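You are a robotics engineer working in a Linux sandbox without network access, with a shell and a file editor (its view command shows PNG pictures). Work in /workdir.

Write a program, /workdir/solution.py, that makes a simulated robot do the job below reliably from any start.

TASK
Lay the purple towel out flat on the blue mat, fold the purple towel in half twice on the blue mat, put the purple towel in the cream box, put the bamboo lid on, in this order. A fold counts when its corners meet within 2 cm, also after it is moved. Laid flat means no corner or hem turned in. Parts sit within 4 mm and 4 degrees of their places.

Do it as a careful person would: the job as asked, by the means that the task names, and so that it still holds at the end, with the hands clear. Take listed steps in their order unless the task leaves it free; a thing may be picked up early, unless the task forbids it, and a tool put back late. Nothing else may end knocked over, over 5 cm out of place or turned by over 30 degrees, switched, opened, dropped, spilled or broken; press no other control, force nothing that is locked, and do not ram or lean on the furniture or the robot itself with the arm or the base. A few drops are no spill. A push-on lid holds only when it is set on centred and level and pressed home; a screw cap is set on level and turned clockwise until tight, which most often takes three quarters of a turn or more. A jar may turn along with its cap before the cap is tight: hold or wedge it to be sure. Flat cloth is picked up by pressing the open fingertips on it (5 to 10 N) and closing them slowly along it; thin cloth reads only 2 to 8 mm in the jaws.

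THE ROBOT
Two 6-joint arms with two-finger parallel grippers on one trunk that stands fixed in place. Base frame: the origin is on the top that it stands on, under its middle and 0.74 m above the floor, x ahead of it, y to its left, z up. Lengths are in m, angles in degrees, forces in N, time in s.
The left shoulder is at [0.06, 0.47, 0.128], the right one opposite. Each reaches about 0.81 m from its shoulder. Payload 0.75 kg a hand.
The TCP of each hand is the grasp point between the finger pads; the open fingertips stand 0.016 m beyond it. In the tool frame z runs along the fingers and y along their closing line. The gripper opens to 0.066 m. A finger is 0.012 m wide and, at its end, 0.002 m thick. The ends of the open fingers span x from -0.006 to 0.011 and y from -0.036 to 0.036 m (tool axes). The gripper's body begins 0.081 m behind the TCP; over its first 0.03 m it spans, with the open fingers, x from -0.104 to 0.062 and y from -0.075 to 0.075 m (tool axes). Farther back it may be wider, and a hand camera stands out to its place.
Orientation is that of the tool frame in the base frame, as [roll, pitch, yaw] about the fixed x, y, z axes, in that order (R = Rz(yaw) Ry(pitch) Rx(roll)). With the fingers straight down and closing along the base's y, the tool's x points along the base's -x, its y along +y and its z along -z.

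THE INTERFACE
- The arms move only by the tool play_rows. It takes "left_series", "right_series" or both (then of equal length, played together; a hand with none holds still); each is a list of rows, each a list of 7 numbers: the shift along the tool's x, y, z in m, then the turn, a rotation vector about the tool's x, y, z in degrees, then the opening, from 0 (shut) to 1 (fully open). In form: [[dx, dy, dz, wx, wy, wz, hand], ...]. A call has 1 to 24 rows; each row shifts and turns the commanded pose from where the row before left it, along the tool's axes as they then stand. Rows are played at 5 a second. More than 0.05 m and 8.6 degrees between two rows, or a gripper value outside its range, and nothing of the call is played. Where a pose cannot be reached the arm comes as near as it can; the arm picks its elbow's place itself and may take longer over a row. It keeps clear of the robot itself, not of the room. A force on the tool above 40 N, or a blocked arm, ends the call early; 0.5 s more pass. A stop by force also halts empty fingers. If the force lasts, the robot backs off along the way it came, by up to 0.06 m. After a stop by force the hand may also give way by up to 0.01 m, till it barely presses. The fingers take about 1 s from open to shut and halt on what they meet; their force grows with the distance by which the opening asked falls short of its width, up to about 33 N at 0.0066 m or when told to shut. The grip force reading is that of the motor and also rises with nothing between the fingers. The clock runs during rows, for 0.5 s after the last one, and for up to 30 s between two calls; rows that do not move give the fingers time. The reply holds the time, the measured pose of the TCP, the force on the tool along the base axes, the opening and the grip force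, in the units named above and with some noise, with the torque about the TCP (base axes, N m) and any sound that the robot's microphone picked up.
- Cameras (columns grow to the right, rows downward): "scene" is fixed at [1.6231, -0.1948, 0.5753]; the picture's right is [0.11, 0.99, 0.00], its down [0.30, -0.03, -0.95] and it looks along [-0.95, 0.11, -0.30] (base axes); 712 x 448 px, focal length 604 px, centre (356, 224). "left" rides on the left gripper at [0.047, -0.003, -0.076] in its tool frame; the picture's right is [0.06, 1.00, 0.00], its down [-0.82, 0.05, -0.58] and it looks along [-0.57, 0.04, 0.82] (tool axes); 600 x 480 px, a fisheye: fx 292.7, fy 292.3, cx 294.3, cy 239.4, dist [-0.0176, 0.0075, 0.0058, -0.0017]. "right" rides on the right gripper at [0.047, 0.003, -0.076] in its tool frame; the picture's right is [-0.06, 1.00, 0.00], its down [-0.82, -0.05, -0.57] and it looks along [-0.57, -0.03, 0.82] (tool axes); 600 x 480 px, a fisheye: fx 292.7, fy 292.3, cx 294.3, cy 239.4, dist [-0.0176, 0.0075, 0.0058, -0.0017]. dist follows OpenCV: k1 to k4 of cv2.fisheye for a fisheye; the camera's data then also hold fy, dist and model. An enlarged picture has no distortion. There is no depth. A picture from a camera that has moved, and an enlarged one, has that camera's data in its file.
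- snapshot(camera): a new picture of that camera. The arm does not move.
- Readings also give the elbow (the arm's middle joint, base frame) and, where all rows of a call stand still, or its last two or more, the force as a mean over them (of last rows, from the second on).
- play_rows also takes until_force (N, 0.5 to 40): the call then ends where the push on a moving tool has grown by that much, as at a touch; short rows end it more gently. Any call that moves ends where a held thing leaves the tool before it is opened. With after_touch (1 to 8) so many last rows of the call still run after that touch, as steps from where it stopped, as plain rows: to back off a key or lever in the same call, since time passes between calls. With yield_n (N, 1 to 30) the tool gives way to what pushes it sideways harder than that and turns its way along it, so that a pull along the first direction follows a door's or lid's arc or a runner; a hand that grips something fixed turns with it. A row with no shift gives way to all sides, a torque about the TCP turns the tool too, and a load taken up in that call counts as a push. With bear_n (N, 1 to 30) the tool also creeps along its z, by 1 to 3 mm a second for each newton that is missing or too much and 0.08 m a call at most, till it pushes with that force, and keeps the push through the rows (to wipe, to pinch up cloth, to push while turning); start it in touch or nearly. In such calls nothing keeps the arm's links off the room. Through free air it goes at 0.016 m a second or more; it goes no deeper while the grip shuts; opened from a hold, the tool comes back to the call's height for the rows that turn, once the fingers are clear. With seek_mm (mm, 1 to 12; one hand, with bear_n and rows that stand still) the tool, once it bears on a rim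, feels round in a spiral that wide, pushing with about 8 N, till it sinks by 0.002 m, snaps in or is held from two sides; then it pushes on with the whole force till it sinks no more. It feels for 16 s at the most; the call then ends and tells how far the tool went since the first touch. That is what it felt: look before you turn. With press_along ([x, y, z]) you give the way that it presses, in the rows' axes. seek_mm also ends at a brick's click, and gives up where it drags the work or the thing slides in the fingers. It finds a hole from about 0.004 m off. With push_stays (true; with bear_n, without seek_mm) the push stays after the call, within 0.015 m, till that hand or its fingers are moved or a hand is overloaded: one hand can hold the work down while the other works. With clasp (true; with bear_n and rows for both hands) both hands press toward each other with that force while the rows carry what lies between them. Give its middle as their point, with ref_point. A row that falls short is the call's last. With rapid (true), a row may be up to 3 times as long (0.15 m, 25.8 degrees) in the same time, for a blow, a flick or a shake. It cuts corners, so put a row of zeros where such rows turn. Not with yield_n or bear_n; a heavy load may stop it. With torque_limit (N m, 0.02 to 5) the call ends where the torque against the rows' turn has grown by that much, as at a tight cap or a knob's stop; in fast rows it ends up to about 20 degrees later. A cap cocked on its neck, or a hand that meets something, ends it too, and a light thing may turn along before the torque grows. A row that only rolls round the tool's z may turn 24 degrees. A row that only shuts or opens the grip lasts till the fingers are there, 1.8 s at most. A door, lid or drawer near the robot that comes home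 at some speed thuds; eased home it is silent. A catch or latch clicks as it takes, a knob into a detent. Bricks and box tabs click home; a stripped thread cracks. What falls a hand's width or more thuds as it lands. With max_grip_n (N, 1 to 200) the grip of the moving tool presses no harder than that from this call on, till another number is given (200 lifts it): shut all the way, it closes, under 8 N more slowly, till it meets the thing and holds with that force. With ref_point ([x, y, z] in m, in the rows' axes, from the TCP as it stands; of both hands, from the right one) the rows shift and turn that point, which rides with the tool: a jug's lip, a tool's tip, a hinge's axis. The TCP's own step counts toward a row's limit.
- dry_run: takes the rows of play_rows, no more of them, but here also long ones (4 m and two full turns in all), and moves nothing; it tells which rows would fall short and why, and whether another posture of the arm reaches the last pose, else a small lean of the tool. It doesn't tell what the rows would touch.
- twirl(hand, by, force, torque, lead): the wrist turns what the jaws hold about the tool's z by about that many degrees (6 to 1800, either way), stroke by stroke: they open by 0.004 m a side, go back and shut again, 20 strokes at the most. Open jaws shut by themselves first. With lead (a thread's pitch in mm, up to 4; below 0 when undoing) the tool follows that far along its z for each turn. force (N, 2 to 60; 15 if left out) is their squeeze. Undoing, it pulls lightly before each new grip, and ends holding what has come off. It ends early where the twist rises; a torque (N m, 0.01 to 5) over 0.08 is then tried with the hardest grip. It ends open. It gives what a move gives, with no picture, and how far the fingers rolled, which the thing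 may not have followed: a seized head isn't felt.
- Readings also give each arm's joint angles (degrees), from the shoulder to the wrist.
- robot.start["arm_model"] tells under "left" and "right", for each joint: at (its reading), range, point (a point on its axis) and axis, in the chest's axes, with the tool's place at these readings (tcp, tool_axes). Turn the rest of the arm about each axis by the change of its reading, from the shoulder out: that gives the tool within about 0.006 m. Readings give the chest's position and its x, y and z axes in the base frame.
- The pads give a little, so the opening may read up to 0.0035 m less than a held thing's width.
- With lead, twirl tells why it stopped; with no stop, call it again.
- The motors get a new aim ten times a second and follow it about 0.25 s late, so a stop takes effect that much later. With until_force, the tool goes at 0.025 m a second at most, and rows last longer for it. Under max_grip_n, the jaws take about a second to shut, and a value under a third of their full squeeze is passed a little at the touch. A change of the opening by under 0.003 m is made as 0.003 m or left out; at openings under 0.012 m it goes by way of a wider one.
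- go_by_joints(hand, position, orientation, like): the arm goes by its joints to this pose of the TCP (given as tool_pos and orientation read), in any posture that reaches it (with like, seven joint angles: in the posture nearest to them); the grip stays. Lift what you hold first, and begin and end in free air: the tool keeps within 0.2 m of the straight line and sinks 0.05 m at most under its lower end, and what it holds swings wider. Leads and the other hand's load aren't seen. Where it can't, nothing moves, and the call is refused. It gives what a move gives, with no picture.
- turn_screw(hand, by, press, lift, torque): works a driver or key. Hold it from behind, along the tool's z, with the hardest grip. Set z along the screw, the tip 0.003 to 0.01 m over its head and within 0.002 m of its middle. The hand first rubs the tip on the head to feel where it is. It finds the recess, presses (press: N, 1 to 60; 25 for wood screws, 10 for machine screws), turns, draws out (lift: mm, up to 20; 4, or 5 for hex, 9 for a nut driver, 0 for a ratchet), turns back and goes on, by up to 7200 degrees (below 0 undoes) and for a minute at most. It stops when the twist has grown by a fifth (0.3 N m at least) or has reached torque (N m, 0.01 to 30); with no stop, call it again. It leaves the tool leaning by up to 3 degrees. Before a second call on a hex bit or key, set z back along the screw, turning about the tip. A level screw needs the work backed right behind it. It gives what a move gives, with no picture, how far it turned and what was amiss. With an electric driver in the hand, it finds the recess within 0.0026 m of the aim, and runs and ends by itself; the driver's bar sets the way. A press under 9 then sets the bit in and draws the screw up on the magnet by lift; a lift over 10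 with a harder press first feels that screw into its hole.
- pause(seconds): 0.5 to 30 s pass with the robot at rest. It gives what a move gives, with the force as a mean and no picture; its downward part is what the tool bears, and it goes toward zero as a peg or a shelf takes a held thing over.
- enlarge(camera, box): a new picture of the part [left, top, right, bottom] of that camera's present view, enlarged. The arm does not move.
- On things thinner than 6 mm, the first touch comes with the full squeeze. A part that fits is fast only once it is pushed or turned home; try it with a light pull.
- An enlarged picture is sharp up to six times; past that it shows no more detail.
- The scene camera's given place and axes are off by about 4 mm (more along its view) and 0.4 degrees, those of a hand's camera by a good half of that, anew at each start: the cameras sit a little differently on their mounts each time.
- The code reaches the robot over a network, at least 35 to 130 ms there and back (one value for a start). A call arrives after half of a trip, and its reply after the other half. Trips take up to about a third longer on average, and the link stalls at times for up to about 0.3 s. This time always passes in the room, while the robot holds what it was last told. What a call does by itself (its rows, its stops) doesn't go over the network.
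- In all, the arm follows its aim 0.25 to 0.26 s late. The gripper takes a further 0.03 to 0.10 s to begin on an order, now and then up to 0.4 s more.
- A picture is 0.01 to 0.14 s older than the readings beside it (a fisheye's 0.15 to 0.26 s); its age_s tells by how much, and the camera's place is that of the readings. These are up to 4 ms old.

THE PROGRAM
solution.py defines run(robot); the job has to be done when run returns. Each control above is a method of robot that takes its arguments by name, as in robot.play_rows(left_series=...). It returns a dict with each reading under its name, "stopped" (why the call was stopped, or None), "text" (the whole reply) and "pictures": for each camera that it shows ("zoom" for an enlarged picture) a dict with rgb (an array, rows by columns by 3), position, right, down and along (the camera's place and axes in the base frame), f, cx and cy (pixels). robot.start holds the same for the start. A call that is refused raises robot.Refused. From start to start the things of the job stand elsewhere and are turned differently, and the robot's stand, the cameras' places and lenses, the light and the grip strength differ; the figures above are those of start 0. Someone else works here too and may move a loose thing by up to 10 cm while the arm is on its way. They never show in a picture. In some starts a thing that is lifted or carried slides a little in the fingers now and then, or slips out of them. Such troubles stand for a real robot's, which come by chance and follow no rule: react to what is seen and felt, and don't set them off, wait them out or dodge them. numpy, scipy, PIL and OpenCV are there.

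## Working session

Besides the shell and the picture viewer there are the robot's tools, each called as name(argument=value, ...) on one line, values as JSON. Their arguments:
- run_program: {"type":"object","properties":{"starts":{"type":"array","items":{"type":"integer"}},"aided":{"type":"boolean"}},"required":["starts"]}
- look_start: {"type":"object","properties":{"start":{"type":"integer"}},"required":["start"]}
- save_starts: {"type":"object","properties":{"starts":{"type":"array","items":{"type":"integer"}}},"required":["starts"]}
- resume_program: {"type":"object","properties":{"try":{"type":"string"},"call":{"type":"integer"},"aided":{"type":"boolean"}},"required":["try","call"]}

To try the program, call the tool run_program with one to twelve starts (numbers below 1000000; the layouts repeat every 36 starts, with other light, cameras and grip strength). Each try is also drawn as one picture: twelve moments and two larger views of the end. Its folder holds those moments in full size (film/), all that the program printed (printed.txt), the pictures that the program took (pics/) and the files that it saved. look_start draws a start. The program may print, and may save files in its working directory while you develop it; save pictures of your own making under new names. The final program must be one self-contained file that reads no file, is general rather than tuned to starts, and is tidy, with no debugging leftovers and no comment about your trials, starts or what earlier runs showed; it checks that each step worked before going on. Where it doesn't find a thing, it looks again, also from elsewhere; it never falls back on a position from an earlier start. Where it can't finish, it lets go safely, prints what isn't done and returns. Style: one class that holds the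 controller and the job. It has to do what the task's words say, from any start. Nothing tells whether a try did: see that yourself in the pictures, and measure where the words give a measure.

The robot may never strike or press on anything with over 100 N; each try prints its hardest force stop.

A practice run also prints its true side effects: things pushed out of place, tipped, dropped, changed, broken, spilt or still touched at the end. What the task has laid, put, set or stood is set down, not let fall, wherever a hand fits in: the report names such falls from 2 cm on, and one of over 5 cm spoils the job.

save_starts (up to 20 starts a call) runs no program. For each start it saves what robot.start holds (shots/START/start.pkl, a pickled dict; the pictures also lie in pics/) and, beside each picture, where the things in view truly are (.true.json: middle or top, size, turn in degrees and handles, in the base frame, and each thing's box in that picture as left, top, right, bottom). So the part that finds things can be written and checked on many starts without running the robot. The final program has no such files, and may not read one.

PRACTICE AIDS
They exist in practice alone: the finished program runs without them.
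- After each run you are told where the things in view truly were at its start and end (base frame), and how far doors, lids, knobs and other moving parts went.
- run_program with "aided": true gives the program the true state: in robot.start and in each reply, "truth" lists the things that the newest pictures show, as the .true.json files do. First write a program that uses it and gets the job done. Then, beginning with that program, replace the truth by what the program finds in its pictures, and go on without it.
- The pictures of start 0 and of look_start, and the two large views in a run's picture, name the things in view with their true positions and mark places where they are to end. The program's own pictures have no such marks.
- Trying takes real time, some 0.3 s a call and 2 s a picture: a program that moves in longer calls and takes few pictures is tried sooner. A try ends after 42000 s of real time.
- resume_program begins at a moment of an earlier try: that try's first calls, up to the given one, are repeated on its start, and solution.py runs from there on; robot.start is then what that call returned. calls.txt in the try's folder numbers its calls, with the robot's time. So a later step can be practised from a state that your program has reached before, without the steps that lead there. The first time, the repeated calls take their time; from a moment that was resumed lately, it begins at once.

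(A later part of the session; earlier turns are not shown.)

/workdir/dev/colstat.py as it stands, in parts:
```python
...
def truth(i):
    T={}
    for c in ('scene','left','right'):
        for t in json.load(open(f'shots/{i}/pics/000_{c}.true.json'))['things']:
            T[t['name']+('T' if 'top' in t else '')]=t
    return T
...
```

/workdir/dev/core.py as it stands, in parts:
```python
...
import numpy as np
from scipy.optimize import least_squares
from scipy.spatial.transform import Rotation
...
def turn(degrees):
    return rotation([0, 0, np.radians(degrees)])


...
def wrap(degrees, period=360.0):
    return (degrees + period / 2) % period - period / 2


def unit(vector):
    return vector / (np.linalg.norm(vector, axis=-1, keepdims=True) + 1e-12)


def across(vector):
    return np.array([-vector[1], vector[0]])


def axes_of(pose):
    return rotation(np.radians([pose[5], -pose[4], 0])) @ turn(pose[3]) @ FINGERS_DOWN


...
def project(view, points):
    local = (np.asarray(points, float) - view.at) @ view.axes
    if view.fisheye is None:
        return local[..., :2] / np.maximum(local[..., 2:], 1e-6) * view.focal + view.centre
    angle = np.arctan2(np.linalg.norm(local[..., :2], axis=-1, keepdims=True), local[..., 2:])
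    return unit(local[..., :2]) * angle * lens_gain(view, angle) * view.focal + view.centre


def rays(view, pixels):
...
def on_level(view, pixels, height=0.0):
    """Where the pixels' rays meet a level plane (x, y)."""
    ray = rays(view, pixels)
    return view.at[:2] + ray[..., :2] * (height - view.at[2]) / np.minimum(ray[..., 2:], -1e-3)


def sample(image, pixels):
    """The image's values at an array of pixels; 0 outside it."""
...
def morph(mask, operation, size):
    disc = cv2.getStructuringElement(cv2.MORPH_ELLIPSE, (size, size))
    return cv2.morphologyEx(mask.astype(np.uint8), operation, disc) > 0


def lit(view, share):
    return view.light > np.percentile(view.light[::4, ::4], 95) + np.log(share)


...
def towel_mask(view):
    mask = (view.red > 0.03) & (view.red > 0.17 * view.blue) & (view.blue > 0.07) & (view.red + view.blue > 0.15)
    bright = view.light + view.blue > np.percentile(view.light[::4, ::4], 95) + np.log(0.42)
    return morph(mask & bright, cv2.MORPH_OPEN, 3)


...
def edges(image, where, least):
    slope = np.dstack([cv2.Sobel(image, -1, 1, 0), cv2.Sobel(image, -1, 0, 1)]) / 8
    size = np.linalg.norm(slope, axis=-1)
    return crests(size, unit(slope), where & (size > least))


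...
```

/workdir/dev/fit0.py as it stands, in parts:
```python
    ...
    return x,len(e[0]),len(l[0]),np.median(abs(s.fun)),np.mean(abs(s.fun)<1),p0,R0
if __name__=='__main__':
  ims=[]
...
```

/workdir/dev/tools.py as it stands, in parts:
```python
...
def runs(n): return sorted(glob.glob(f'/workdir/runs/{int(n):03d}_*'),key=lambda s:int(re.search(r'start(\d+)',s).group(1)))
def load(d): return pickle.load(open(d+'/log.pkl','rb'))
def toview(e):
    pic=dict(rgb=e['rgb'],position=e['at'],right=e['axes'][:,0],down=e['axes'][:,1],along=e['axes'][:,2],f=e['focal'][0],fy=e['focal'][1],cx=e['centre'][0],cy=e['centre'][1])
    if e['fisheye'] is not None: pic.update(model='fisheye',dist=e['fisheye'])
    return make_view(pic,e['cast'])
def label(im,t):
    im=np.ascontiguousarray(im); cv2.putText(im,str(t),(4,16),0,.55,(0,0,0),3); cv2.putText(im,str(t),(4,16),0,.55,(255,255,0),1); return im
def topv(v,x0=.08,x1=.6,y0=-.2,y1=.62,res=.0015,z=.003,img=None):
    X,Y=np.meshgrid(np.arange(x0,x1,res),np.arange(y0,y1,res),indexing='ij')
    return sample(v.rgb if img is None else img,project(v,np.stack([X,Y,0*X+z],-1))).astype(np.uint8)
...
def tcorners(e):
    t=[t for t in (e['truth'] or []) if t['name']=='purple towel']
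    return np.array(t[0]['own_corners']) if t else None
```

View /workdir/view/a.png

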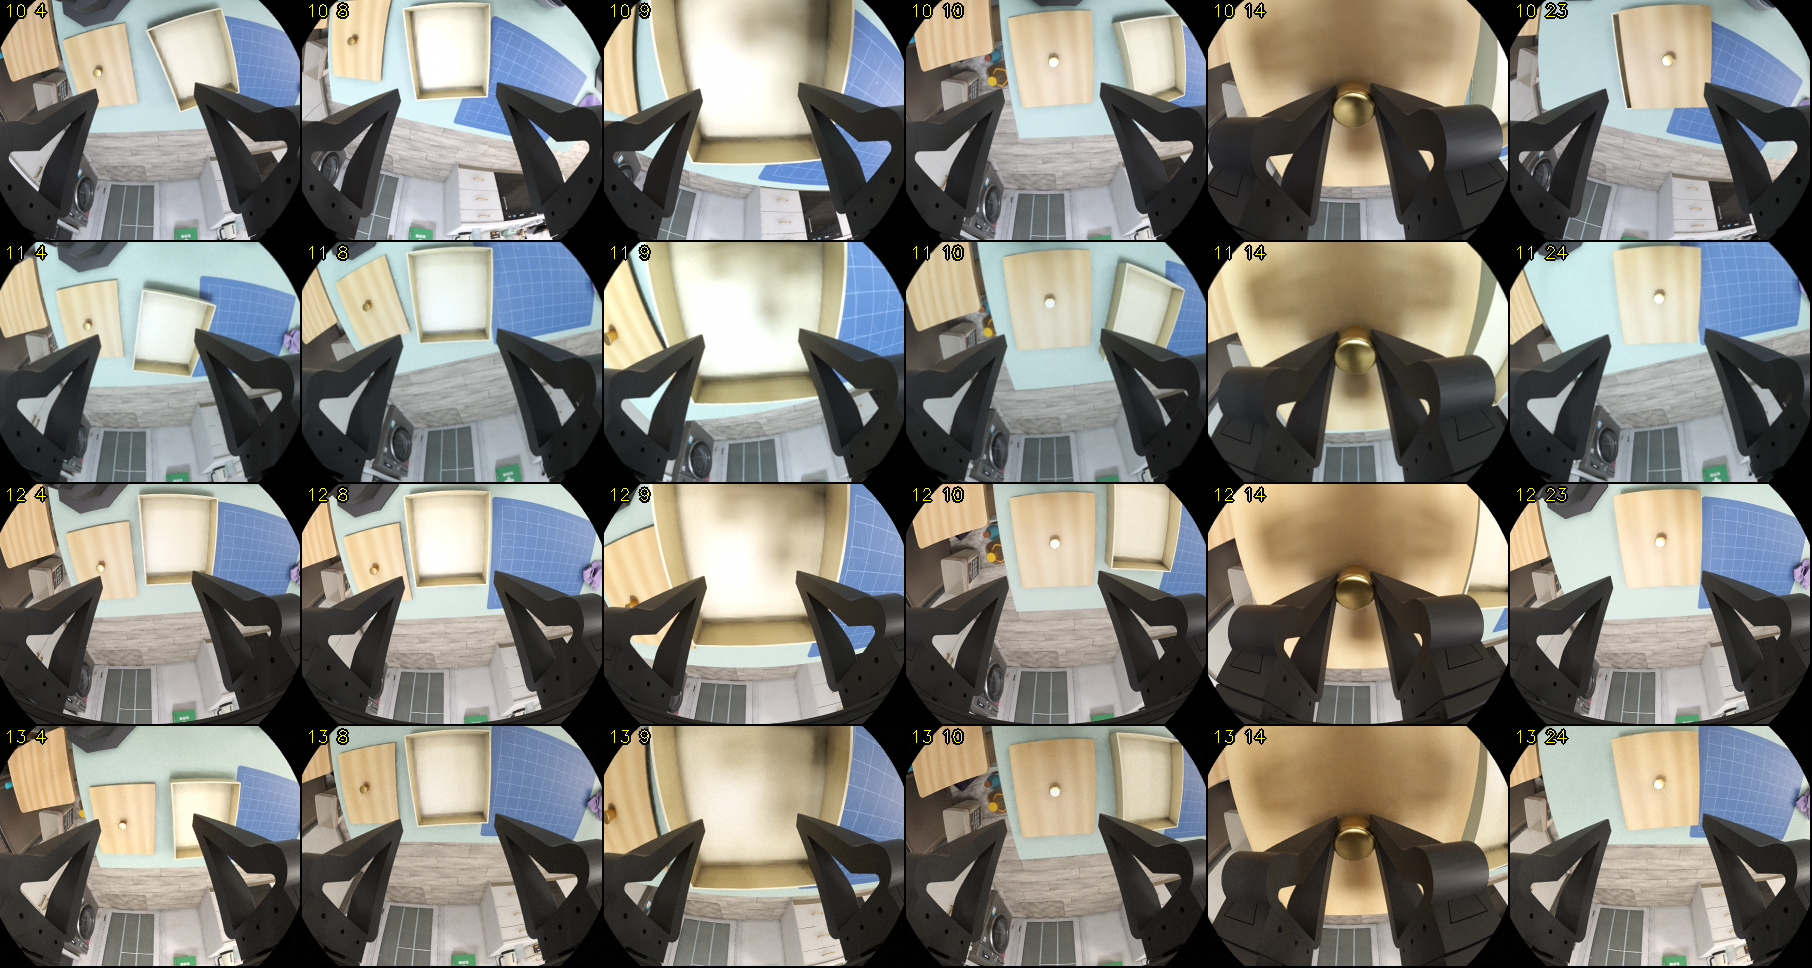

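```bash
cd /workdir && cat > dev/sight.py <<'E'


# ---------------------------------------------------------------- the table from above

CELL = 0.002
PLAN = np.stack(np.meshgrid(np.arange(0.0, 0.66, CELL), np.arange(-0.8, 0.8, CELL), indexing="ij"), -1)
CASE_HALF, OPENING_HALF = np.array([0.124, 0.099]), np.array([0.12, 0.095])
RIM_HEIGHT, LID_TOP, PLATE, PLUG = 0.055, 0.011, 0.004, 0.007


def from_above(view, image, height=0.0, stride=1):
    """The image laid on a level plane, in the cells of PLAN."""
    cells = PLAN[::stride, ::stride]
    return sample(image, project(view, np.dstack([cells, np.full(cells.shape[:2], height)])))


def in_sight(view):
    """The pixels that show neither the robot nor the lens's dark rim."""
    dark = ~lit(view, 0.48) & (np.hypot(view.red, view.blue) < 0.16) | ~lit(view, 0.2)
    return ~morph(morph(dark, cv2.MORPH_OPEN, 7), cv2.MORPH_DILATE, 9)


def warmth(view):
    return np.clip(view.red - view.blue, -0.04, 0.4)


def match_rectangle(plan, half, weights, where):
    """The best place of a rectangle in a coarse plan, as (x, y, yaw) and a score.

    The weights count the plan's mean in the rectangle's middle, just inside it and just outside it."""
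    span = np.arange(-np.hypot(*half) - 0.02, np.hypot(*half) + 0.02, 2 * CELL)
    span = np.concatenate([-span[span > CELL][::-1], [0], span[span > CELL]])
    offsets = np.stack(np.meshgrid(span, span, indexing="ij"), -1)
    best = (-np.inf, None)
    for yaw in np.arange(-90, 90, 3.0):
        depth = (half - np.abs(offsets @ turn(yaw)[:2, :2])).min(-1)
        zones = depth > 0.04, (depth > 0) & (depth < 0.014), (depth < 0) & (depth > -0.014)
        kernel = sum(weight * zone / zone.sum() for weight, zone in zip(weights, zones))
        score = np.where(where[::2, ::2], cv2.filter2D(plan, -1, kernel, borderType=cv2.BORDER_CONSTANT), -np.inf)
        cell = np.unravel_index(score.argmax(), score.shape)
        if score[cell] > best[0]:
            best = (score[cell], np.array([*PLAN[::2, ::2][cell], yaw]))
    return best[1], best[0]


def fit_rectangle(view, image, half, pose, spread, searches, least):
    """Fit a rectangle's pose to where the image falls off outward; also gives each side's share of hits."""
    along = np.linspace(-0.88, 0.88, 32)
    ones = np.ones_like(along)
    points = np.concatenate([np.stack(pair, -1) for pair in ((ones, along), (-ones, along), (along, ones), (along, -ones))]) * half
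    normals = np.repeat([[1, 0], [-1, 0], [0, 1], [0, -1]], len(along), axis=0)
    visible, guess = in_sight(view), np.array(pose, float)
    for search in searches:
        offsets = np.linspace(-search, search, 41)
        axes = axes_of(pose)
        pixels = project(view, pose[:3] + (points[:, None] + normals[:, None] * offsets[:, None]) @ axes[:, :2].T)
        way = unit(pixels[:, -1:] - pixels[:, :1])
        fall = (sample(image, pixels - way) - sample(image, pixels + way)) * (sample(visible, pixels) > 0.99)
        peak = fall.argmax(1)[:, None]
        near = np.linalg.norm(pixels - np.take_along_axis(pixels, peak[..., None], 1), axis=-1) < 3
        weight = np.maximum(fall - 0.6 * fall.max(1, keepdims=True), 0) * near
        found = (fall.max(1) > least) & (peak[:, 0] % 40 > 0)
        if found.sum() < 15:
            return pose, np.zeros(4)
        ray = rays(view, (pixels * weight[..., None]).sum(1)[found] / weight.sum(1)[found, None])

        def misses(trial):
            axes = axes_of(trial)
            sheet = unit(np.cross(trial[:3] + points[found] @ axes[:, :2].T - view.at, normals[found, ::-1] @ axes[:, :2].T))
            return (sheet * ray).sum(1) * view.focal[0]

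        def cost(trial, width):
            miss = misses(trial) / width
            return np.concatenate([np.sign(miss) * np.sqrt(np.log1p(miss**2)), (trial - guess) / spread])

        for width in (4.0, 1.0):
            pose = least_squares(cost, pose, args=(width,), x_scale=spread, max_nfev=20, ftol=1e-4).x
    found[found] = np.abs(misses(pose)) < 1.5
    return pose, found.reshape(4, -1).mean(1)
E
cat > dev/t_box.py <<'E'
exec(open('/workdir/dev/tools.py').read()); exec(open('/workdir/dev/sight.py').read())
def T(e,name):
    t=[t for t in e['truth'] if t['name']==name and 'centre' in t]
    return t[0] if t else None
where=(PLAN[...,0]>.15)&(PLAN[...,0]<.52)&(PLAN[...,1]>-.66)&(PLAN[...,1]<.1)
for d in runs(11):
    V,C=load(d)
    R=[i for i,v in enumerate(V) if v['name']=='right']
    for k in (1,2):
        e=V[R[k]]; v=toview(e); t0=time.time()
        out=[]
        for name,z,w in (('cream box',.055,(-.6,1.6,-1)),('bamboo lid',.011,(.6,.4,-1))):
            img=np.where(in_sight(v),warmth(v),.1)-.1
            p,s=match_rectangle(from_above(v,img,z,2),CASE_HALF,w,where); t=T(e,name)
            out.append((name[:3],((p[:2]-t['centre'][:2])*1000).round(),wrap(p[2]-t['yaw']+90,180),round(float(s),2)))
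        print(d[-2:],k,*out,round(time.time()-t0,1))
E
python3 dev/t_box.py
```

```text
10 1 ('cre', array([-2., -1.]), np.float64(-1.0), 0.25) ('bam', array([-2.,  0.]), np.float64(1.0), 0.28) 2.9
10 2 ('cre', array([-2., -1.]), np.float64(-1.0), 0.21) ('bam', array([2., 0.]), np.float64(1.0), 0.29) 2.6
11 1 ('cre', array([-6., -2.]), np.float64(0.0), 0.18) ('bam', array([-5.,  1.]), np.float64(0.0), 0.13) 2.7
11 2 ('cre', array([-6., -2.]), np.float64(0.0), 0.2) ('bam', array([-1.,  1.]), np.float64(0.0), 0.17) 2.5
12 1 ('cre', array([-1., -3.]), np.float64(0.0), 0.3) ('bam', array([-2.,  2.]), np.float64(0.0), 0.21) 2.2
12 2 ('cre', array([-1., -3.]), np.float64(0.0), 0.21) ('bam', array([ 2., -2.]), np.float64(-3.0), 0.24) 2.2
13 1 ('cre', array([ -7., -91.]), np.float64(-5.0), 0.19) ('bam', array([-10.,  14.]), np.float64(-1.0), 0.29) 2.1
13 2 ('cre', array([-3., -3.]), np.float64(1.0), 0.31) ('bam', array([-2.,  2.]), np.float64(-1.0), 0.3) 2.2
14 1 ('cre', array([-8., -2.]), np.float64(2.0), 0.25) ('bam', array([-5.,  4.]), np.float64(0.0), 0.24) 2.5
14 2 ('cre', array([ 0., -2.]), np.float64(-1.0), 0.37) ('bam', array([-1.,  0.]), np.float64(0.0), 0.33) 2.7
15 1 ('cre', array([-4., -5.]), np.float64(-3.0), 0.28) ('bam', array([-5.,  1.]), np.float64(0.0), 0.23) 2.6
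15 2 ('cre', array([-4., -1.]), np.float64(0.0), 0.29) ('bam', array([-1., -3.]), np.float64(0.0), 0.25) 2.6
16 1 ('cre', array([-4., -5.]), np.float64(-1.0), 0.21) ('bam', array([0., 2.]), np.float64(1.0), 0.26) 2.4
16 2 ('cre', array([ 0., -5.]), np.float64(-1.0), 0.26) ('bam', array([ 4., -2.]), np.float64(-2.0), 0.27) 2.6
17 1 ('cre', array([-4.,  0.]), np.float64(0.0), 0.3) ('bam', array([-6.,  2.]), np.float64(0.0), 0.2) 2.4
17 2 ('cre', array([-4.,  0.]), np.float64(0.0), 0.26) ('bam', array([-2.,  2.]), np.float64(0.0), 0.25) 2.5
```

```bash
cd /workdir && cat > dev/t_box.py <<'E'
exec(open('/workdir/dev/tools.py').read()); exec(open('/workdir/dev/sight.py').read())
def T(e,name):
    t=[t for t in e['truth'] if t['name']==name and 'centre' in t]
    return t[0] if t else None
rng=np.random.default_rng(0)
def show(p,t,z,h): return f"{((p[:3]-[*t['centre'][:2],z])*1000).round(1)} yaw {wrap(p[3]-t['yaw']+90,180):.1f} tilt {p[4:].round(1)} {h.round(1)}"
np.set_printoptions(formatter={'float':lambda x:f'{x:5.1f}'})
WIDE=np.array([.01,.01,.01,3,3,3])
for what,k in (('box',3),('box',4),('lid',5),('lid',6),('lid',9),('lid',10),('lid',11)):
  print(what,k)
  for d in runs(11):
    V,C=load(d)
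    R=[i for i,v in enumerate(V) if v['name']=='right']
    e=V[R[k]]; v=toview(e); t0=time.time()
    t=T(e,'cream box' if what=='box' else 'bamboo lid')
    z=.055 if what=='box' else t['centre'][2]-.006
    g=np.array([*t['centre'][:2]+rng.normal(0,.004,2),z,t['yaw']-90+rng.normal(0,1),0,0])
    if what=='box':
        p,h=fit_rectangle(v,warmth(v),CASE_HALF,g,WIDE,(.015,.006),.02)
        a=show(p,t,z,h)
        p,h=fit_rectangle(v,-v.light,OPENING_HALF,p,WIDE/3,(.005,.003),.03)
        print(d[-2:],a,'|',show(p,t,z,h),round(time.time()-t0,1))
    else:
        p,h=fit_rectangle(v,warmth(v),CASE_HALF,g,WIDE,(.018,.008,.004),.02)
        print(d[-2:],show(p,t,z,h),'true tilt',t['tilt'],t['centre'][2],round(time.time()-t0,1))
E
python3 dev/t_box.py
```

```text
box 3
10 [ -3.3   0.9  -6.0] yaw -0.1 tilt [  1.0   0.5] [  1.0   1.0   1.0   0.8] | [  0.5   0.9  -2.8] yaw 0.2 tilt [ -0.3  -0.4] [  0.4   1.0   1.0   1.0] 0.1
11 [ -0.5   0.2 -13.5] yaw 0.4 tilt [  1.4   0.8] [  0.6   1.0   0.8   1.0] | [  4.6  -1.2  -5.5] yaw -0.1 tilt [ -1.8   0.7] [  1.0   0.9   1.0   1.0] 0.1
12 [  3.5   1.2 -11.5] yaw -1.0 tilt [ -1.9  -1.2] [  0.5   1.0   1.0   1.0] | [  6.1  -0.4  -4.7] yaw -0.9 tilt [ -3.4  -1.0] [  1.0   1.0   0.6   1.0] 0.1
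13 [  1.0   1.1  -9.6] yaw -0.3 tilt [ -0.5   0.6] [  0.6   1.0   1.0   1.0] | [ -0.1   0.5  -0.9] yaw -0.4 tilt [ -0.4   0.1] [  1.0   1.0   1.0   1.0] 0.1
14 [ -3.9   0.9  -5.5] yaw -1.0 tilt [  2.6  -1.0] [  1.0   1.0   1.0   0.5] | [  1.1   0.2  -2.1] yaw -0.5 tilt [ -0.1  -0.4] [  0.4   1.0   1.0   1.0] 0.1
15 [ -3.0   2.2  -7.4] yaw -1.5 tilt [  1.2  -3.4] [  1.0   1.0   1.0   0.5] | [  0.3   0.5  -1.4] yaw -0.6 tilt [ -0.2  -0.9] [  0.4   1.0   1.0   1.0] 0.1
16 [ -4.5  -0.1  -6.1] yaw -0.8 tilt [  3.1  -0.0] [  0.9   1.0   0.9   0.5] | [  0.4   0.6  -2.4] yaw -0.1 tilt [  0.2  -0.3] [  0.9   1.0   1.0   1.0] 0.1
17 [ -5.6   0.9  -5.8] yaw 0.1 tilt [  3.0  -0.2] [  1.0   1.0   0.8   0.5] | [  0.3   0.2  -3.0] yaw 0.5 tilt [  0.4  -0.3] [  0.2   1.0   1.0   1.0] 0.1
box 4
10 [ -0.4   2.2  -3.6] yaw 0.1 tilt [ -0.1   0.1] [  0.0   1.0   0.5   0.6] | [ -0.8   0.8  -0.3] yaw 0.1 tilt [ -0.1  -0.3] [  0.0   1.0   0.5   0.6] 0.1
11 [  1.8  -0.8  -5.0] yaw 0.1 tilt [  0.1  -0.2] [  0.0   1.0   0.5   0.6] | [ -0.2   0.0   0.5] yaw -0.1 tilt [ -0.1  -0.3] [  0.0   1.0   0.5   0.6] 0.1
12 [  7.0   1.7  -5.9] yaw -1.6 tilt [ -1.6  -1.2] [  0.0   1.0   0.4   0.6] | [  1.2   0.7  -0.5] yaw -0.8 tilt [ -0.4  -0.5] [  0.0   1.0   0.5   0.6] 0.1
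13 [ -0.1   3.0  -3.9] yaw -0.6 tilt [ -0.0  -0.2] [  0.0   1.0   0.5   0.6] | [ -1.3   1.4  -0.3] yaw -0.7 tilt [  0.1  -0.3] [  0.0   1.0   0.5   0.6] 0.1
14 [ -0.1   2.2  -3.2] yaw -0.6 tilt [  0.2  -0.3] [  0.0   1.0   0.5   0.6] | [ -0.5   0.6   0.1] yaw -0.6 tilt [  0.1  -0.3] [  0.0   1.0   0.5   0.6] 0.1
15 [  2.5  -0.2  -5.5] yaw -0.8 tilt [  0.1  -0.3] [  0.0   1.0   0.5   0.6] | [ -0.4   1.0   0.1] yaw -0.7 tilt [  0.1  -0.3] [  0.0   1.0   0.5   0.6] 0.1
16 [ -0.1   2.0  -3.8] yaw -0.3 tilt [ -0.0   0.1] [  0.0   1.0   0.5   0.6] | [ -0.4   0.8  -0.4] yaw -0.3 tilt [ -0.1  -0.2] [  0.0   1.0   0.5   0.6] 0.1
17 [ -0.0   2.4  -3.9] yaw 0.2 tilt [ -0.1  -0.1] [  0.0   1.0   0.5   0.6] | [ -0.3   1.0  -0.4] yaw 0.3 tilt [ -0.1  -0.3] [  0.0   1.0   0.4   0.5] 0.1
lid 5
10 [ -0.0  -0.2   0.2] yaw 0.5 tilt [  0.3  -0.0] [  1.0   1.0   1.0   1.0] true tilt 0 0.017 0.0
11 [ -1.1  -1.0  -1.5] yaw 0.4 tilt [ -0.0  -0.1] [  1.0   1.0   1.0   1.0] true tilt 0 0.017 0.0
12 [ -1.0   6.1   2.9] yaw 0.0 tilt [  0.2   1.0] [  1.0   1.0   1.0   1.0] true tilt 0 0.017 0.0
13 [ -0.0  -0.3   1.3] yaw -0.1 tilt [  0.1  -0.1] [  1.0   1.0   1.0   1.0] true tilt 0 0.017 0.0
14 [ -0.1  -1.5   2.8] yaw 0.3 tilt [  0.2  -0.2] [  1.0   1.0   1.0   1.0] true tilt 0 0.017 0.0
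15 [  1.1  13.9   3.9] yaw 1.4 tilt [  1.3   1.6] [  1.0   1.0   1.0   1.0] true tilt 0 0.017 0.1
16 [ -8.7   3.0  -0.4] yaw 1.0 tilt [  2.7  10.4] [  0.8   0.8   0.0   0.4] true tilt 0 0.017 0.1
17 [-22.4  21.4   1.8] yaw 2.4 tilt [ -2.3   1.8] [  1.0   1.0   1.0   1.0] true tilt 0 0.017 0.1
lid 6
10 [  0.8   0.0  -6.1] yaw -1.1 tilt [  0.2  -0.2] [  0.0   1.0   0.5   0.6] true tilt 0 0.017 0.1
11 [  0.6   0.8  -3.2] yaw 0.6 tilt [  0.1  -0.4] [  0.0   1.0   0.5   0.6] true tilt 0 0.017 0.1
12 [ -1.5   5.5  -6.1] yaw -0.5 tilt [  0.4   1.0] [  0.0   1.0   0.6   0.7] true tilt 0 0.017 0.1
13 [  1.0  -0.0  -0.7] yaw -1.3 tilt [  0.2  -0.3] [  0.0   1.0   0.6   0.7] true tilt 0 0.017 0.0
14 [  2.6   1.5 -11.0] yaw 0.4 tilt [  0.4  -0.7] [  0.0   1.0   0.7   0.7] true tilt 0 0.017 0.1
15 [  4.3  -1.5   8.8] yaw 4.7 tilt [ -7.2   4.9] [  0.0   1.0   0.6   0.1] true tilt 0 0.017 0.1
16 [ -1.3  -2.5   3.0] yaw -7.3 tilt [ -3.2   3.2] [  0.0   0.8   0.1   0.3] true tilt 0 0.017 0.1
17 [ -1.1  17.2  -6.3] yaw 1.7 tilt [ -2.3   1.7] [  0.0   0.0   0.6   0.8] true tilt 0 0.017 0.1
lid 9
10 [  0.5   1.5   0.1] yaw -1.6 tilt [ -1.1  -1.1] [  0.0   0.5   0.4   0.3] true tilt 1 0.094 0.1
11 [ -1.4  -2.9   4.6] yaw 1.5 tilt [ -2.7   1.0] [  0.0   0.4   0.4   0.2] true tilt 1 0.093 0.1
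12 [ -0.4   2.7  -0.2] yaw 0.6 tilt [ -1.5   0.1] [  0.0   0.5   0.4   0.5] true tilt 1 0.095 0.1
13 [  3.5   0.8   1.5] yaw -0.9 tilt [ -1.5  -0.6] [  0.0   0.5   0.4   0.4] true tilt 1 0.092 0.1
14 [  5.5   4.4  -1.5] yaw 0.9 tilt [ -1.5   0.4] [  0.0   0.5   0.4   0.3] true tilt 1 0.093 0.1
15 [ -1.9  -1.4   7.4] yaw 5.1 tilt [ -3.3   5.4] [  0.0   0.5   0.4   0.2] true tilt 1 0.086 0.1
16 [ -5.0   7.0   3.3] yaw 1.7 tilt [ -1.5  -0.2] [  0.0   0.4   0.4   0.3] true tilt 11 0.086 0.1
17 [ 20.9  11.2   5.1] yaw 0.7 tilt [ -4.1  -2.3] [  0.0   0.5   0.4   0.1] true tilt 1 0.092 0.1
lid 10
10 [  1.6  -1.5  -0.9] yaw -0.7 tilt [  0.8  -0.6] [  0.0   0.5   0.3   0.6] true tilt 1 0.103 0.1
11 [  2.6  -1.3   1.0] yaw -0.4 tilt [ -0.1  -0.4] [  0.0   0.4   0.4   0.5] true tilt 0 0.101 0.1
12 [  1.2   1.1  -0.9] yaw -0.4 tilt [  0.9   0.6] [  0.0   0.5   0.4   0.4] true tilt 1 0.103 0.0
13 [  7.9  -1.0  -0.0] yaw 1.2 tilt [  0.6   1.5] [  0.0   0.5   0.4   0.4] true tilt 2 0.104 0.1
14 [  0.9  -1.4   0.9] yaw 0.0 tilt [  0.1  -1.5] [  0.0   0.5   0.4   0.6] true tilt 1 0.101 0.1
15 [  1.0  -2.0   1.3] yaw 0.2 tilt [  4.4   2.3] [  0.0   0.5   0.4   0.7] true tilt 4 0.096 0.1
16 [  1.0   0.8   1.4] yaw -0.3 tilt [  2.4   0.3] [  0.0   0.4   0.4   0.5] true tilt 2 0.104 0.1
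17 [ -0.3   0.8  -1.2] yaw -0.5 tilt [ -1.8   0.6] [  0.0   0.5   0.3   0.5] true tilt 2 0.101 0.1
lid 11
10 [  5.4  -5.1   9.0] yaw -1.3 tilt [ -6.2  -2.6] [  0.7   1.0   0.2   1.0] true tilt 2 0.069 0.1
11 [ -2.1   0.8  -2.6] yaw 0.1 tilt [  0.9  -0.6] [  1.0   1.0   1.0   1.0] true tilt 0 0.065 0.1
12 [ -1.9   0.3   1.3] yaw -0.4 tilt [  0.7  -0.5] [  1.0   1.0   1.0   1.0] true tilt 0 0.065 0.1
13 [ -1.7  -0.2   0.6] yaw 0.3 tilt [  0.7  -0.9] [  1.0   1.0   1.0   1.0] true tilt 0 0.065 0.1
14 [ -2.2   0.1   1.3] yaw -0.0 tilt [  0.7  -1.0] [  1.0   1.0   1.0   1.0] true tilt 0 0.065 0.1
15 [ -2.9  -1.8   6.0] yaw 0.2 tilt [ -0.5   0.3] [  1.0   1.0   1.0   1.0] true tilt 0 0.072 0.1
16 [ -2.0   0.6   0.7] yaw -0.2 tilt [  0.7  -1.2] [  1.0   1.0   0.8   1.0] true tilt 0 0.065 0.1
17 [ -2.5  -0.4   1.4] yaw -0.0 tilt [  1.0  -0.9] [  1.0   1.0   1.0   1.0] true tilt 0 0.065 0.1
```

```bash
cd /workdir && cat > dev/t_box2.py <<'E'
exec(open('/workdir/dev/tools.py').read()); exec(open('/workdir/dev/sight.py').read())
def T(e,name):
    t=[t for t in e['truth'] if t['name']==name and 'centre' in t]
    return t[0] if t else None
rng=np.random.default_rng(0)
def show(p,t,z,h): return f"{((p[:3]-[*t['centre'][:2],z])*1000).round(1)} yaw {wrap(p[3]-t['yaw']+90,180):.1f} tilt {p[4:].round(1)} {h.round(1)}"
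def draw(v,p,half,col=(255,0,0)):
    im=v.rgb.copy(); c=np.array([[1,1],[1,-1],[-1,-1],[-1,1],[1,1]])*half
    pts=np.concatenate([np.linspace(c[i],c[i+1],25) for i in range(4)])
    for q in project(v,p[:3]+pts@axes_of(p)[:,:2].T): cv2.circle(im,(int(round(q[0])),int(round(q[1]))),1,col,-1)
    return im
np.set_printoptions(formatter={'float':lambda x:f'{x:5.1f}'})
WIDE=np.array([.01,.01,.01,3,3,3]); ims=[]
for what,k in (('lid',10),('lid',11)):
  print(what,k)
  for d in runs(11):
    V,C=load(d)
    R=[i for i,v in enumerate(V) if v['name']=='right']
    e=V[R[k]]; v=toview(e); t0=time.time()
    t=T(e,'bamboo lid'); z=t['centre'][2]-.006
    g=np.array([*t['centre'][:2]+rng.normal(0,.002,2),z,t['yaw']-90+rng.normal(0,1),0,0])
    p,h=fit_rectangle(v,v.red-v.blue,CASE_HALF,g,WIDE,(.018,.008,.004),.02)
    print(d[-2:],show(p,t,z,h),'true tilt',t['tilt'],t['centre'][2],'hand-lid',(e['poses']['right']-p)*[1000,1000,1000,1,1,1])
    if k==10: ims.append(label(draw(v,p,CASE_HALF),d[-2:]))
sheet(ims,3,'/workdir/view/a.png')
E
python3 dev/t_box2.py
```

```text
lid 10
10 [  0.7  -1.7  -0.7] yaw -0.6 tilt [  0.9  -0.4] [  0.0   0.5   0.3   0.6] true tilt 1 0.103 hand-lid [ -1.5   0.2   4.2   1.6  -0.7   0.3]
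11 [  0.3  -0.7   1.9] yaw -0.2 tilt [  0.1  -0.3] [  0.0   0.4   0.3   0.5] true tilt 0 0.101 hand-lid [ -0.9   0.4   2.7  -0.8  -0.4   0.4]
12 [  0.4   1.2  -0.6] yaw -0.2 tilt [  1.0   0.8] [  0.0   0.5   0.4   0.4] true tilt 1 0.103 hand-lid [  1.2  -1.0   4.0   0.1  -1.1  -0.9]
13 [  7.3  -1.0   0.2] yaw 1.2 tilt [  0.6   1.6] [  0.0   0.5   0.4   0.4] true tilt 2 0.104 hand-lid [-11.9   1.4   2.2   3.5  -0.7  -1.3]
14 [ -0.7  -1.1   1.3] yaw 0.1 tilt [  0.3  -1.5] [  0.0   0.5   0.5   0.6] true tilt 1 0.101 hand-lid [ -2.7  -1.4   5.7  -0.5  -0.1   1.0]
15 [  0.1  -1.1   1.7] yaw 0.3 tilt [  4.5   2.3] [  0.0   0.5   0.4   0.7] true tilt 4 0.096 hand-lid [  0.3   0.1  10.6   0.7  -3.9  -2.0]
16 [  0.4   0.5   1.6] yaw -0.0 tilt [  2.5   0.5] [  0.0   0.4   0.4   0.5] true tilt 2 0.104 hand-lid [  7.0   1.4   1.1  -2.0  -2.1  -0.9]
17 [ -1.9   1.3  -0.8] yaw -0.2 tilt [ -1.6   0.5] [  0.0   0.4   0.3   0.5] true tilt 2 0.101 hand-lid [ 12.3  -1.1   5.4  -1.7   1.8  -0.0]
lid 11
10 [  5.6  -5.7   8.6] yaw -1.2 tilt [ -6.0  -1.0] [  0.8   1.0   0.1   1.0] true tilt 2 0.069 hand-lid [-12.1 -13.6 226.4   0.2   4.2  -1.2]
11 [ -2.0   1.3   2.9] yaw 0.3 tilt [  0.5  -0.4] [  1.0   1.0   0.9   1.0] true tilt 0 0.065 hand-lid [-13.3  -0.5 256.1   1.1  -0.3   0.5]
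12 [ -1.4   1.1   3.0] yaw -0.4 tilt [ -0.3  -0.6] [  1.0   1.0   1.0   1.0] true tilt 0 0.065 hand-lid [-13.5  -6.2 251.1  -0.3   0.0   0.4]
13 [ -1.3   0.3   2.0] yaw 0.3 tilt [  0.0  -0.6] [  1.0   1.0   1.0   1.0] true tilt 0 0.065 hand-lid [-16.5  -5.3 258.4  -1.6   0.4   0.7]
14 [ -1.8   0.5   2.6] yaw -0.0 tilt [  0.1  -0.6] [  1.0   1.0   1.0   1.0] true tilt 0 0.065 hand-lid [-12.0  -6.2 259.9  -0.1   0.1   0.6]
15 [ -1.9  -1.5   6.9] yaw 0.1 tilt [ -1.4   0.7] [  0.9   1.0   1.0   1.0] true tilt 0 0.072 hand-lid [-11.9   5.1 242.3  -1.8   1.5  -0.6]
16 [ -1.8   0.8   2.0] yaw -0.3 tilt [  0.2  -0.2] [  1.0   1.0   0.8   1.0] true tilt 0 0.065 hand-lid [-11.0  -6.2 254.9  -0.1  -0.8  -0.1]
17 [ -2.1   0.0   2.9] yaw -0.1 tilt [  0.4  -0.2] [  1.0   1.0   1.0   1.0] true tilt 0 0.065 hand-lid [-14.9  -5.3 254.5  -1.2   0.3   0.4]
```

View /workdir/view/a.png

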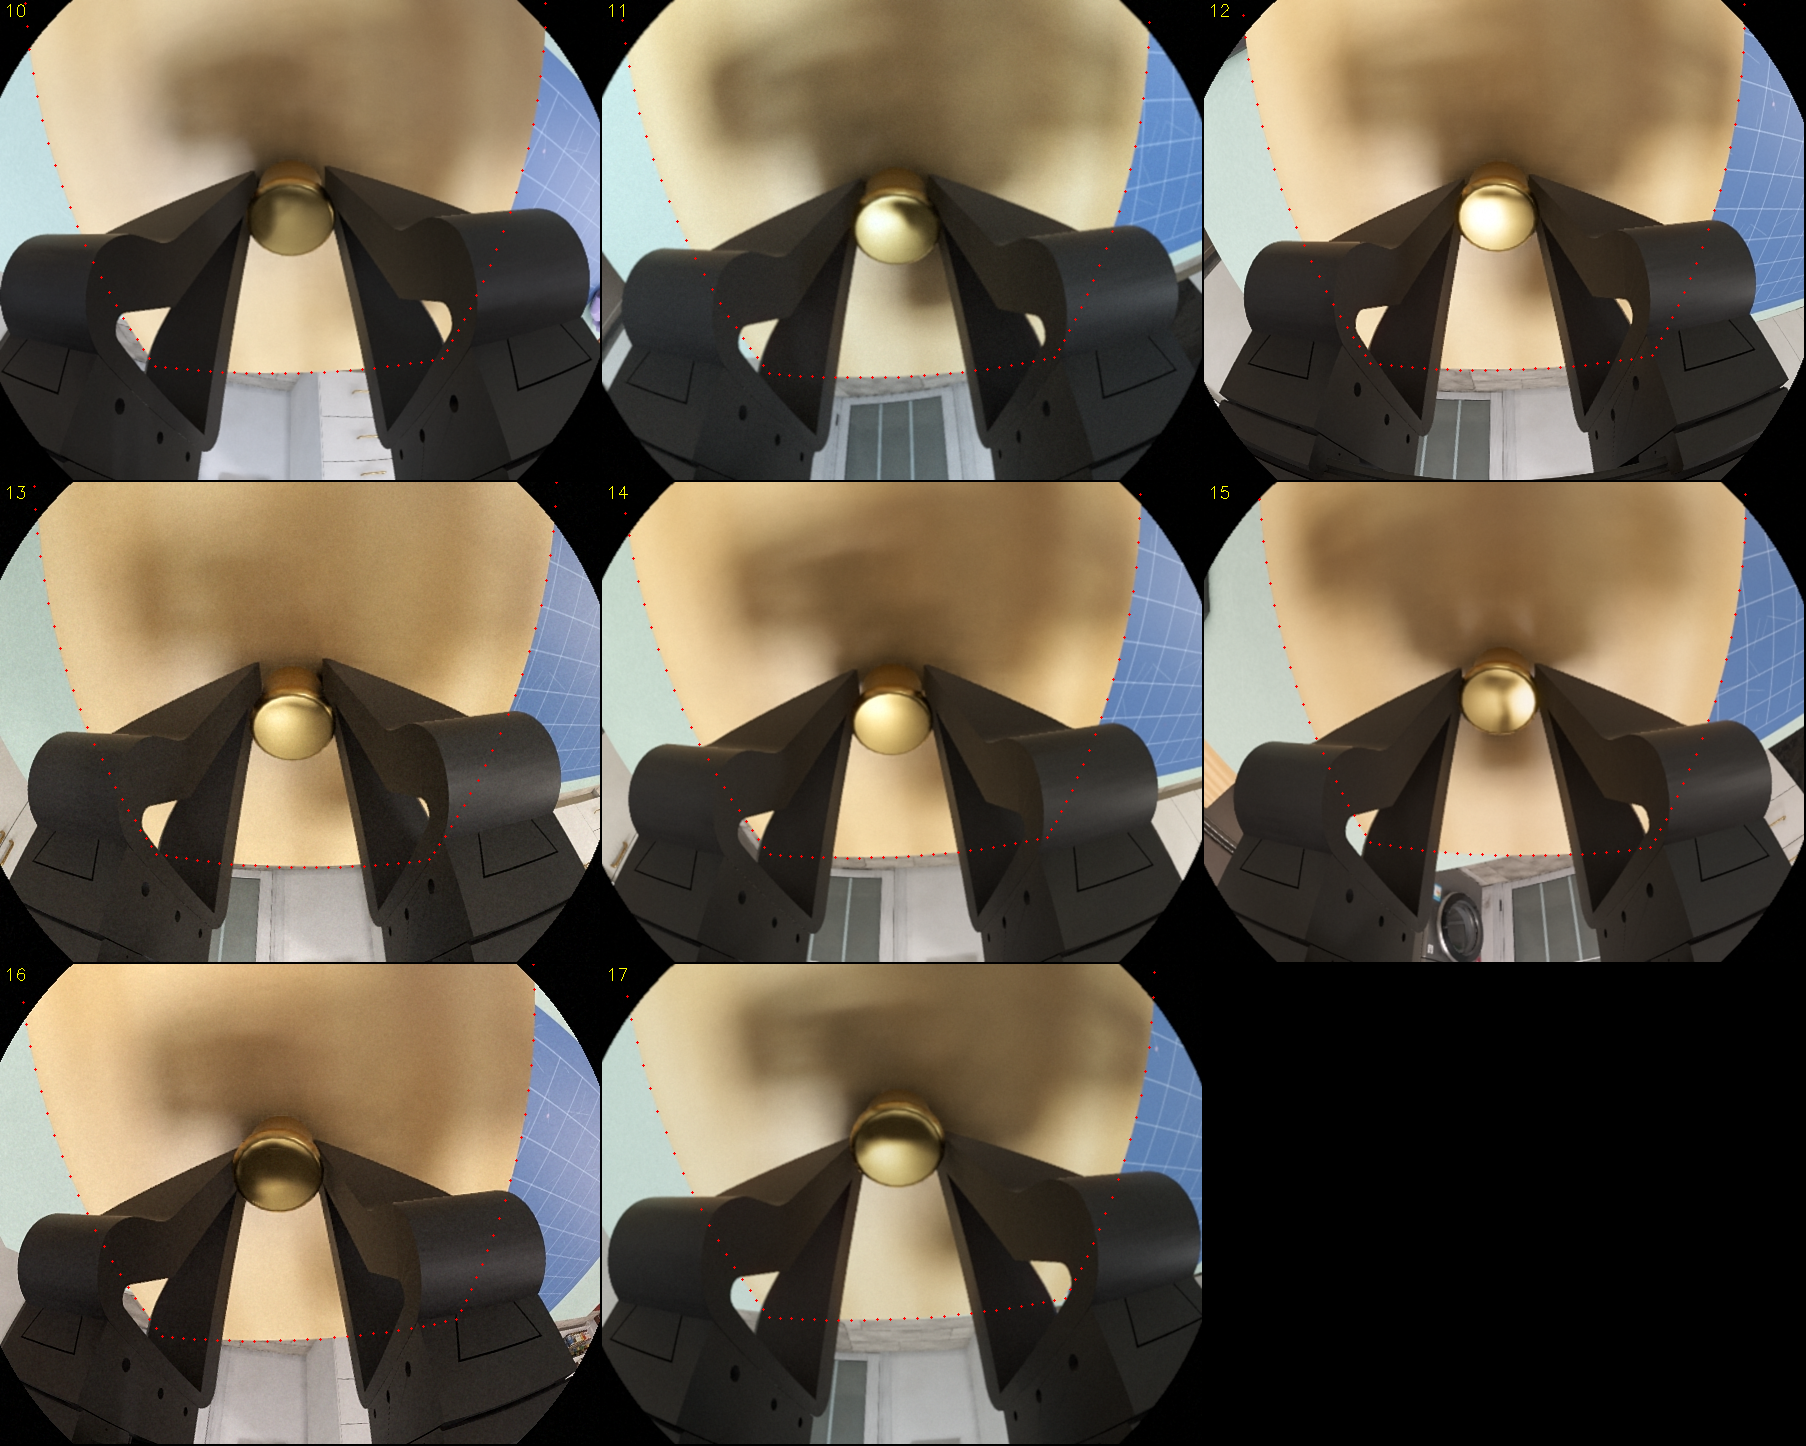

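```bash
cd /workdir && cat >> dev/sight.py <<'E'


def outline_of(views, height, near=None):
    """The towel's outline as evenly spaced points, with a flag on those that border on unseen ground."""
    towel, clear = np.zeros((2, *PLAN.shape[:2]), bool)
    for view in views:
        steep = np.linalg.norm(PLAN - view.at[:2], axis=-1) < 1.5 * (view.at[2] - height)
        mask = towel_mask(view)
        towel |= steep & (from_above(view, mask, height) > 0.5)
        clear |= steep & (from_above(view, in_sight(view) & ~mask, height) > 0.5)
    towel = morph(morph(towel & ~clear, cv2.MORPH_CLOSE, 3), cv2.MORPH_OPEN, 2)
    contours = cv2.findContours(towel.astype(np.uint8), cv2.RETR_EXTERNAL, cv2.CHAIN_APPROX_NONE)[0]
    contour = max(contours, key=cv2.contourArea, default=np.zeros((1, 1, 2), int))
    if cv2.contourArea(contour) * CELL**2 < 0.0008:
        return None
    columns, rows = contour[:, 0].T
    unseen = morph(morph(~towel & ~clear, cv2.MORPH_OPEN, 5), cv2.MORPH_DILATE, 7)[rows, columns]
    points = gaussian_filter1d(PLAN[rows, columns], 1.0, axis=0, mode="wrap")
    way = np.cumsum(np.linalg.norm(points - np.roll(points, 1, axis=0), axis=1))
    even = np.stack([np.interp(np.arange(way[0], way[-1], CELL), way, values) for values in (*points.T, unseen)], -1)
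    return SimpleNamespace(points=even[:, :2], unseen=even[:, 2] > 0, area=cv2.contourArea(contour) * CELL**2)


def corners_of(outline):
    """The outline's corners, each with its two sides and a flaw that is under 1 for a flat, square one."""
    points, count = outline.points, len(outline.points)
    back, ahead = unit(np.roll(points, 13, axis=0) - points), unit(np.roll(points, -13, axis=0) - points)
    turning = back[:, 1] * ahead[:, 0] - back[:, 0] * ahead[:, 1]
    sharpness = np.where(turning * turning.sum() > 0, (back * ahead).sum(1), -1)
    corners = []
    for index in np.nonzero((sharpness > -0.65) & (sharpness == maximum_filter1d(sharpness, 21, mode="wrap")))[0]:
        arms = [(index + way * np.arange(4, 26)) % count for way in (-1, 1)]
        middles = np.array([points[arm].mean(0) for arm in arms])
        sides = np.array([np.linalg.svd(points[arm] - middle)[2][0] for arm, middle in zip(arms, middles)])
        sides *= np.sign(((middles - points[index]) * sides).sum(1))[:, None]
        normals = sides[:, ::-1] * [-1, 1]
        meet = np.linalg.lstsq(normals, (normals * middles).sum(1), rcond=None)[0]
        bend = max(np.abs((points[arm] - middle) @ normal).max() for arm, middle, normal in zip(arms, middles, normals))
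        blunt = np.linalg.norm(points - meet, axis=1).min()
        flaw = max(abs(sides[0] @ sides[1]) / 0.3, bend / 0.0035, blunt / 0.007)
        if not outline.unseen[(index + np.arange(-8, 9)) % count].any():
            corners.append(SimpleNamespace(at=meet if blunt < 0.007 else points[index], sides=sides,
                                           inward=unit(sides.sum(0)), flaw=flaw))
    return corners


def creases_of(view, height):
    """Points (x, y) on the towel where its shading changes sharply, as at an edge that lies on it."""
    light = cv2.GaussianBlur(view.light, (0, 0), 1.0)
    return on_level(view, edges(light, morph(towel_mask(view), cv2.MORPH_ERODE, 9), 0.018)[:, :2], height)
E
sed -i 's/^from scipy.optimize import least_squares/from scipy.ndimage import gaussian_filter1d, maximum_filter1d\nfrom scipy.optimize import least_squares/' dev/core.py
cat > dev/t_out.py <<'E'
exec(open('/workdir/dev/tools.py').read()); exec(open('/workdir/dev/sight.py').read())
def pic(views,z,truth,tag,x0=.05,x1=.6,y0=-.2,y1=.5,res=.0018):
    im=np.ascontiguousarray(topv(views[0],x0,x1,y0,y1,res,z)); Q=lambda p:(int(round((p[1]-y0)/res)),int(round((p[0]-x0)/res)))
    o=outline_of(views,z)
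    if o is None: return im
    for p,u in zip(o.points,o.unseen): cv2.circle(im,Q(p),0,(255,0,0) if u else (255,255,255),-1)
    for p in creases_of(views[0],z): cv2.circle(im,Q(p),0,(0,0,0),-1)
    s=''
    for c in corners_of(o):
        cv2.circle(im,Q(c.at),4,(0,255,0) if c.flaw<1 else (255,128,0),1); cv2.putText(im,f'{c.flaw:.1f}',Q(c.at+c.inward*.03),0,.4,(0,0,0),1)
        if truth is not None:
            k=np.linalg.norm(truth[:,:2]-c.at,axis=1).argmin(); d=c.at-truth[k,:2]
            if np.linalg.norm(d)<.02: s+=f' {c.flaw:.1f}:({d@c.inward*1000:.0f},{d@across(c.inward)*1000:.0f})'
    print(tag,round(o.area,4),s)
    if truth is not None:
        for p in truth: cv2.circle(im,Q(p),1,(255,255,0),-1)
    return label(im,tag)
if __name__=='__main__':
  ims=[]
  for d in runs(8):
    V,C=load(d)
    for i in (6,11,15,22,31):
        if i>=len(V): ims.append(np.zeros((10,10,3),np.uint8)); continue
        ims.append(pic([toview(V[i])],.005 if i<31 else .01,tcorners(V[i]),f'{d[-1]} {i}'))
  sheet(ims,5,'/workdir/view/a.png')
E
time python3 dev/t_out.py
```

```text
0 6 0.0321 
0 11 0.052  0.5:(1,-1) 2.4:(-3,9) 0.4:(2,1)
0 15 0.09  0.9:(-9,-12)
0 22 0.1028  0.3:(4,1) 0.2:(3,1)
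0 31 0.0532  0.3:(6,2) 0.6:(-9,12) 1.1:(6,-4)
1 6 0.0241 
1 11 0.0428  0.9:(0,-1) 0.4:(1,3)
1 15 0.0824  0.5:(1,-1) 2.1:(1,4)
1 22 0.0821  1.3:(-11,11) 0.4:(0,3)
2 6 0.0343  1.3:(-1,13)
2 11 0.0487  0.3:(3,1) 4.1:(-1,10) 0.5:(-0,2)
2 15 0.0975  0.5:(3,-1) 0.4:(0,3)
2 22 0.1095  1.2:(6,-0) 0.3:(2,1)
2 31 0.0574  0.3:(-4,-6) 0.3:(3,2)
3 6 0.0323  0.4:(1,-1)
3 11 0.0554  3.8:(-4,12) 0.5:(2,2) 0.6:(1,2)
3 15 0.1033  0.7:(3,-1) 0.3:(-2,1)
3 22 0.1105  0.5:(5,0) 0.4:(1,1)
3 31 0.0608  0.3:(8,1) 0.6:(3,1)
4 6 0.0367  0.3:(2,-0)
4 11 0.0551  0.3:(3,2) 5.8:(-4,12) 0.6:(-0,1)
4 15 0.1001 
4 22 0.1017  0.6:(1,2)
4 31 0.0554  0.9:(11,3) 1.1:(6,-2)
5 6 0.0372  0.4:(2,-1)
5 11 0.0497  0.4:(2,2) 2.4:(-14,10) 0.4:(1,2)
5 15 0.1026  0.3:(5,-1) 0.6:(-0,-0)
5 22 0.1093  0.4:(6,1) 0.3:(-3,3)
5 31 0.0571  0.4:(2,2) 0.3:(-2,2)
real	0m8.389s
user	0m6.758s
sys	0m1.931s
```

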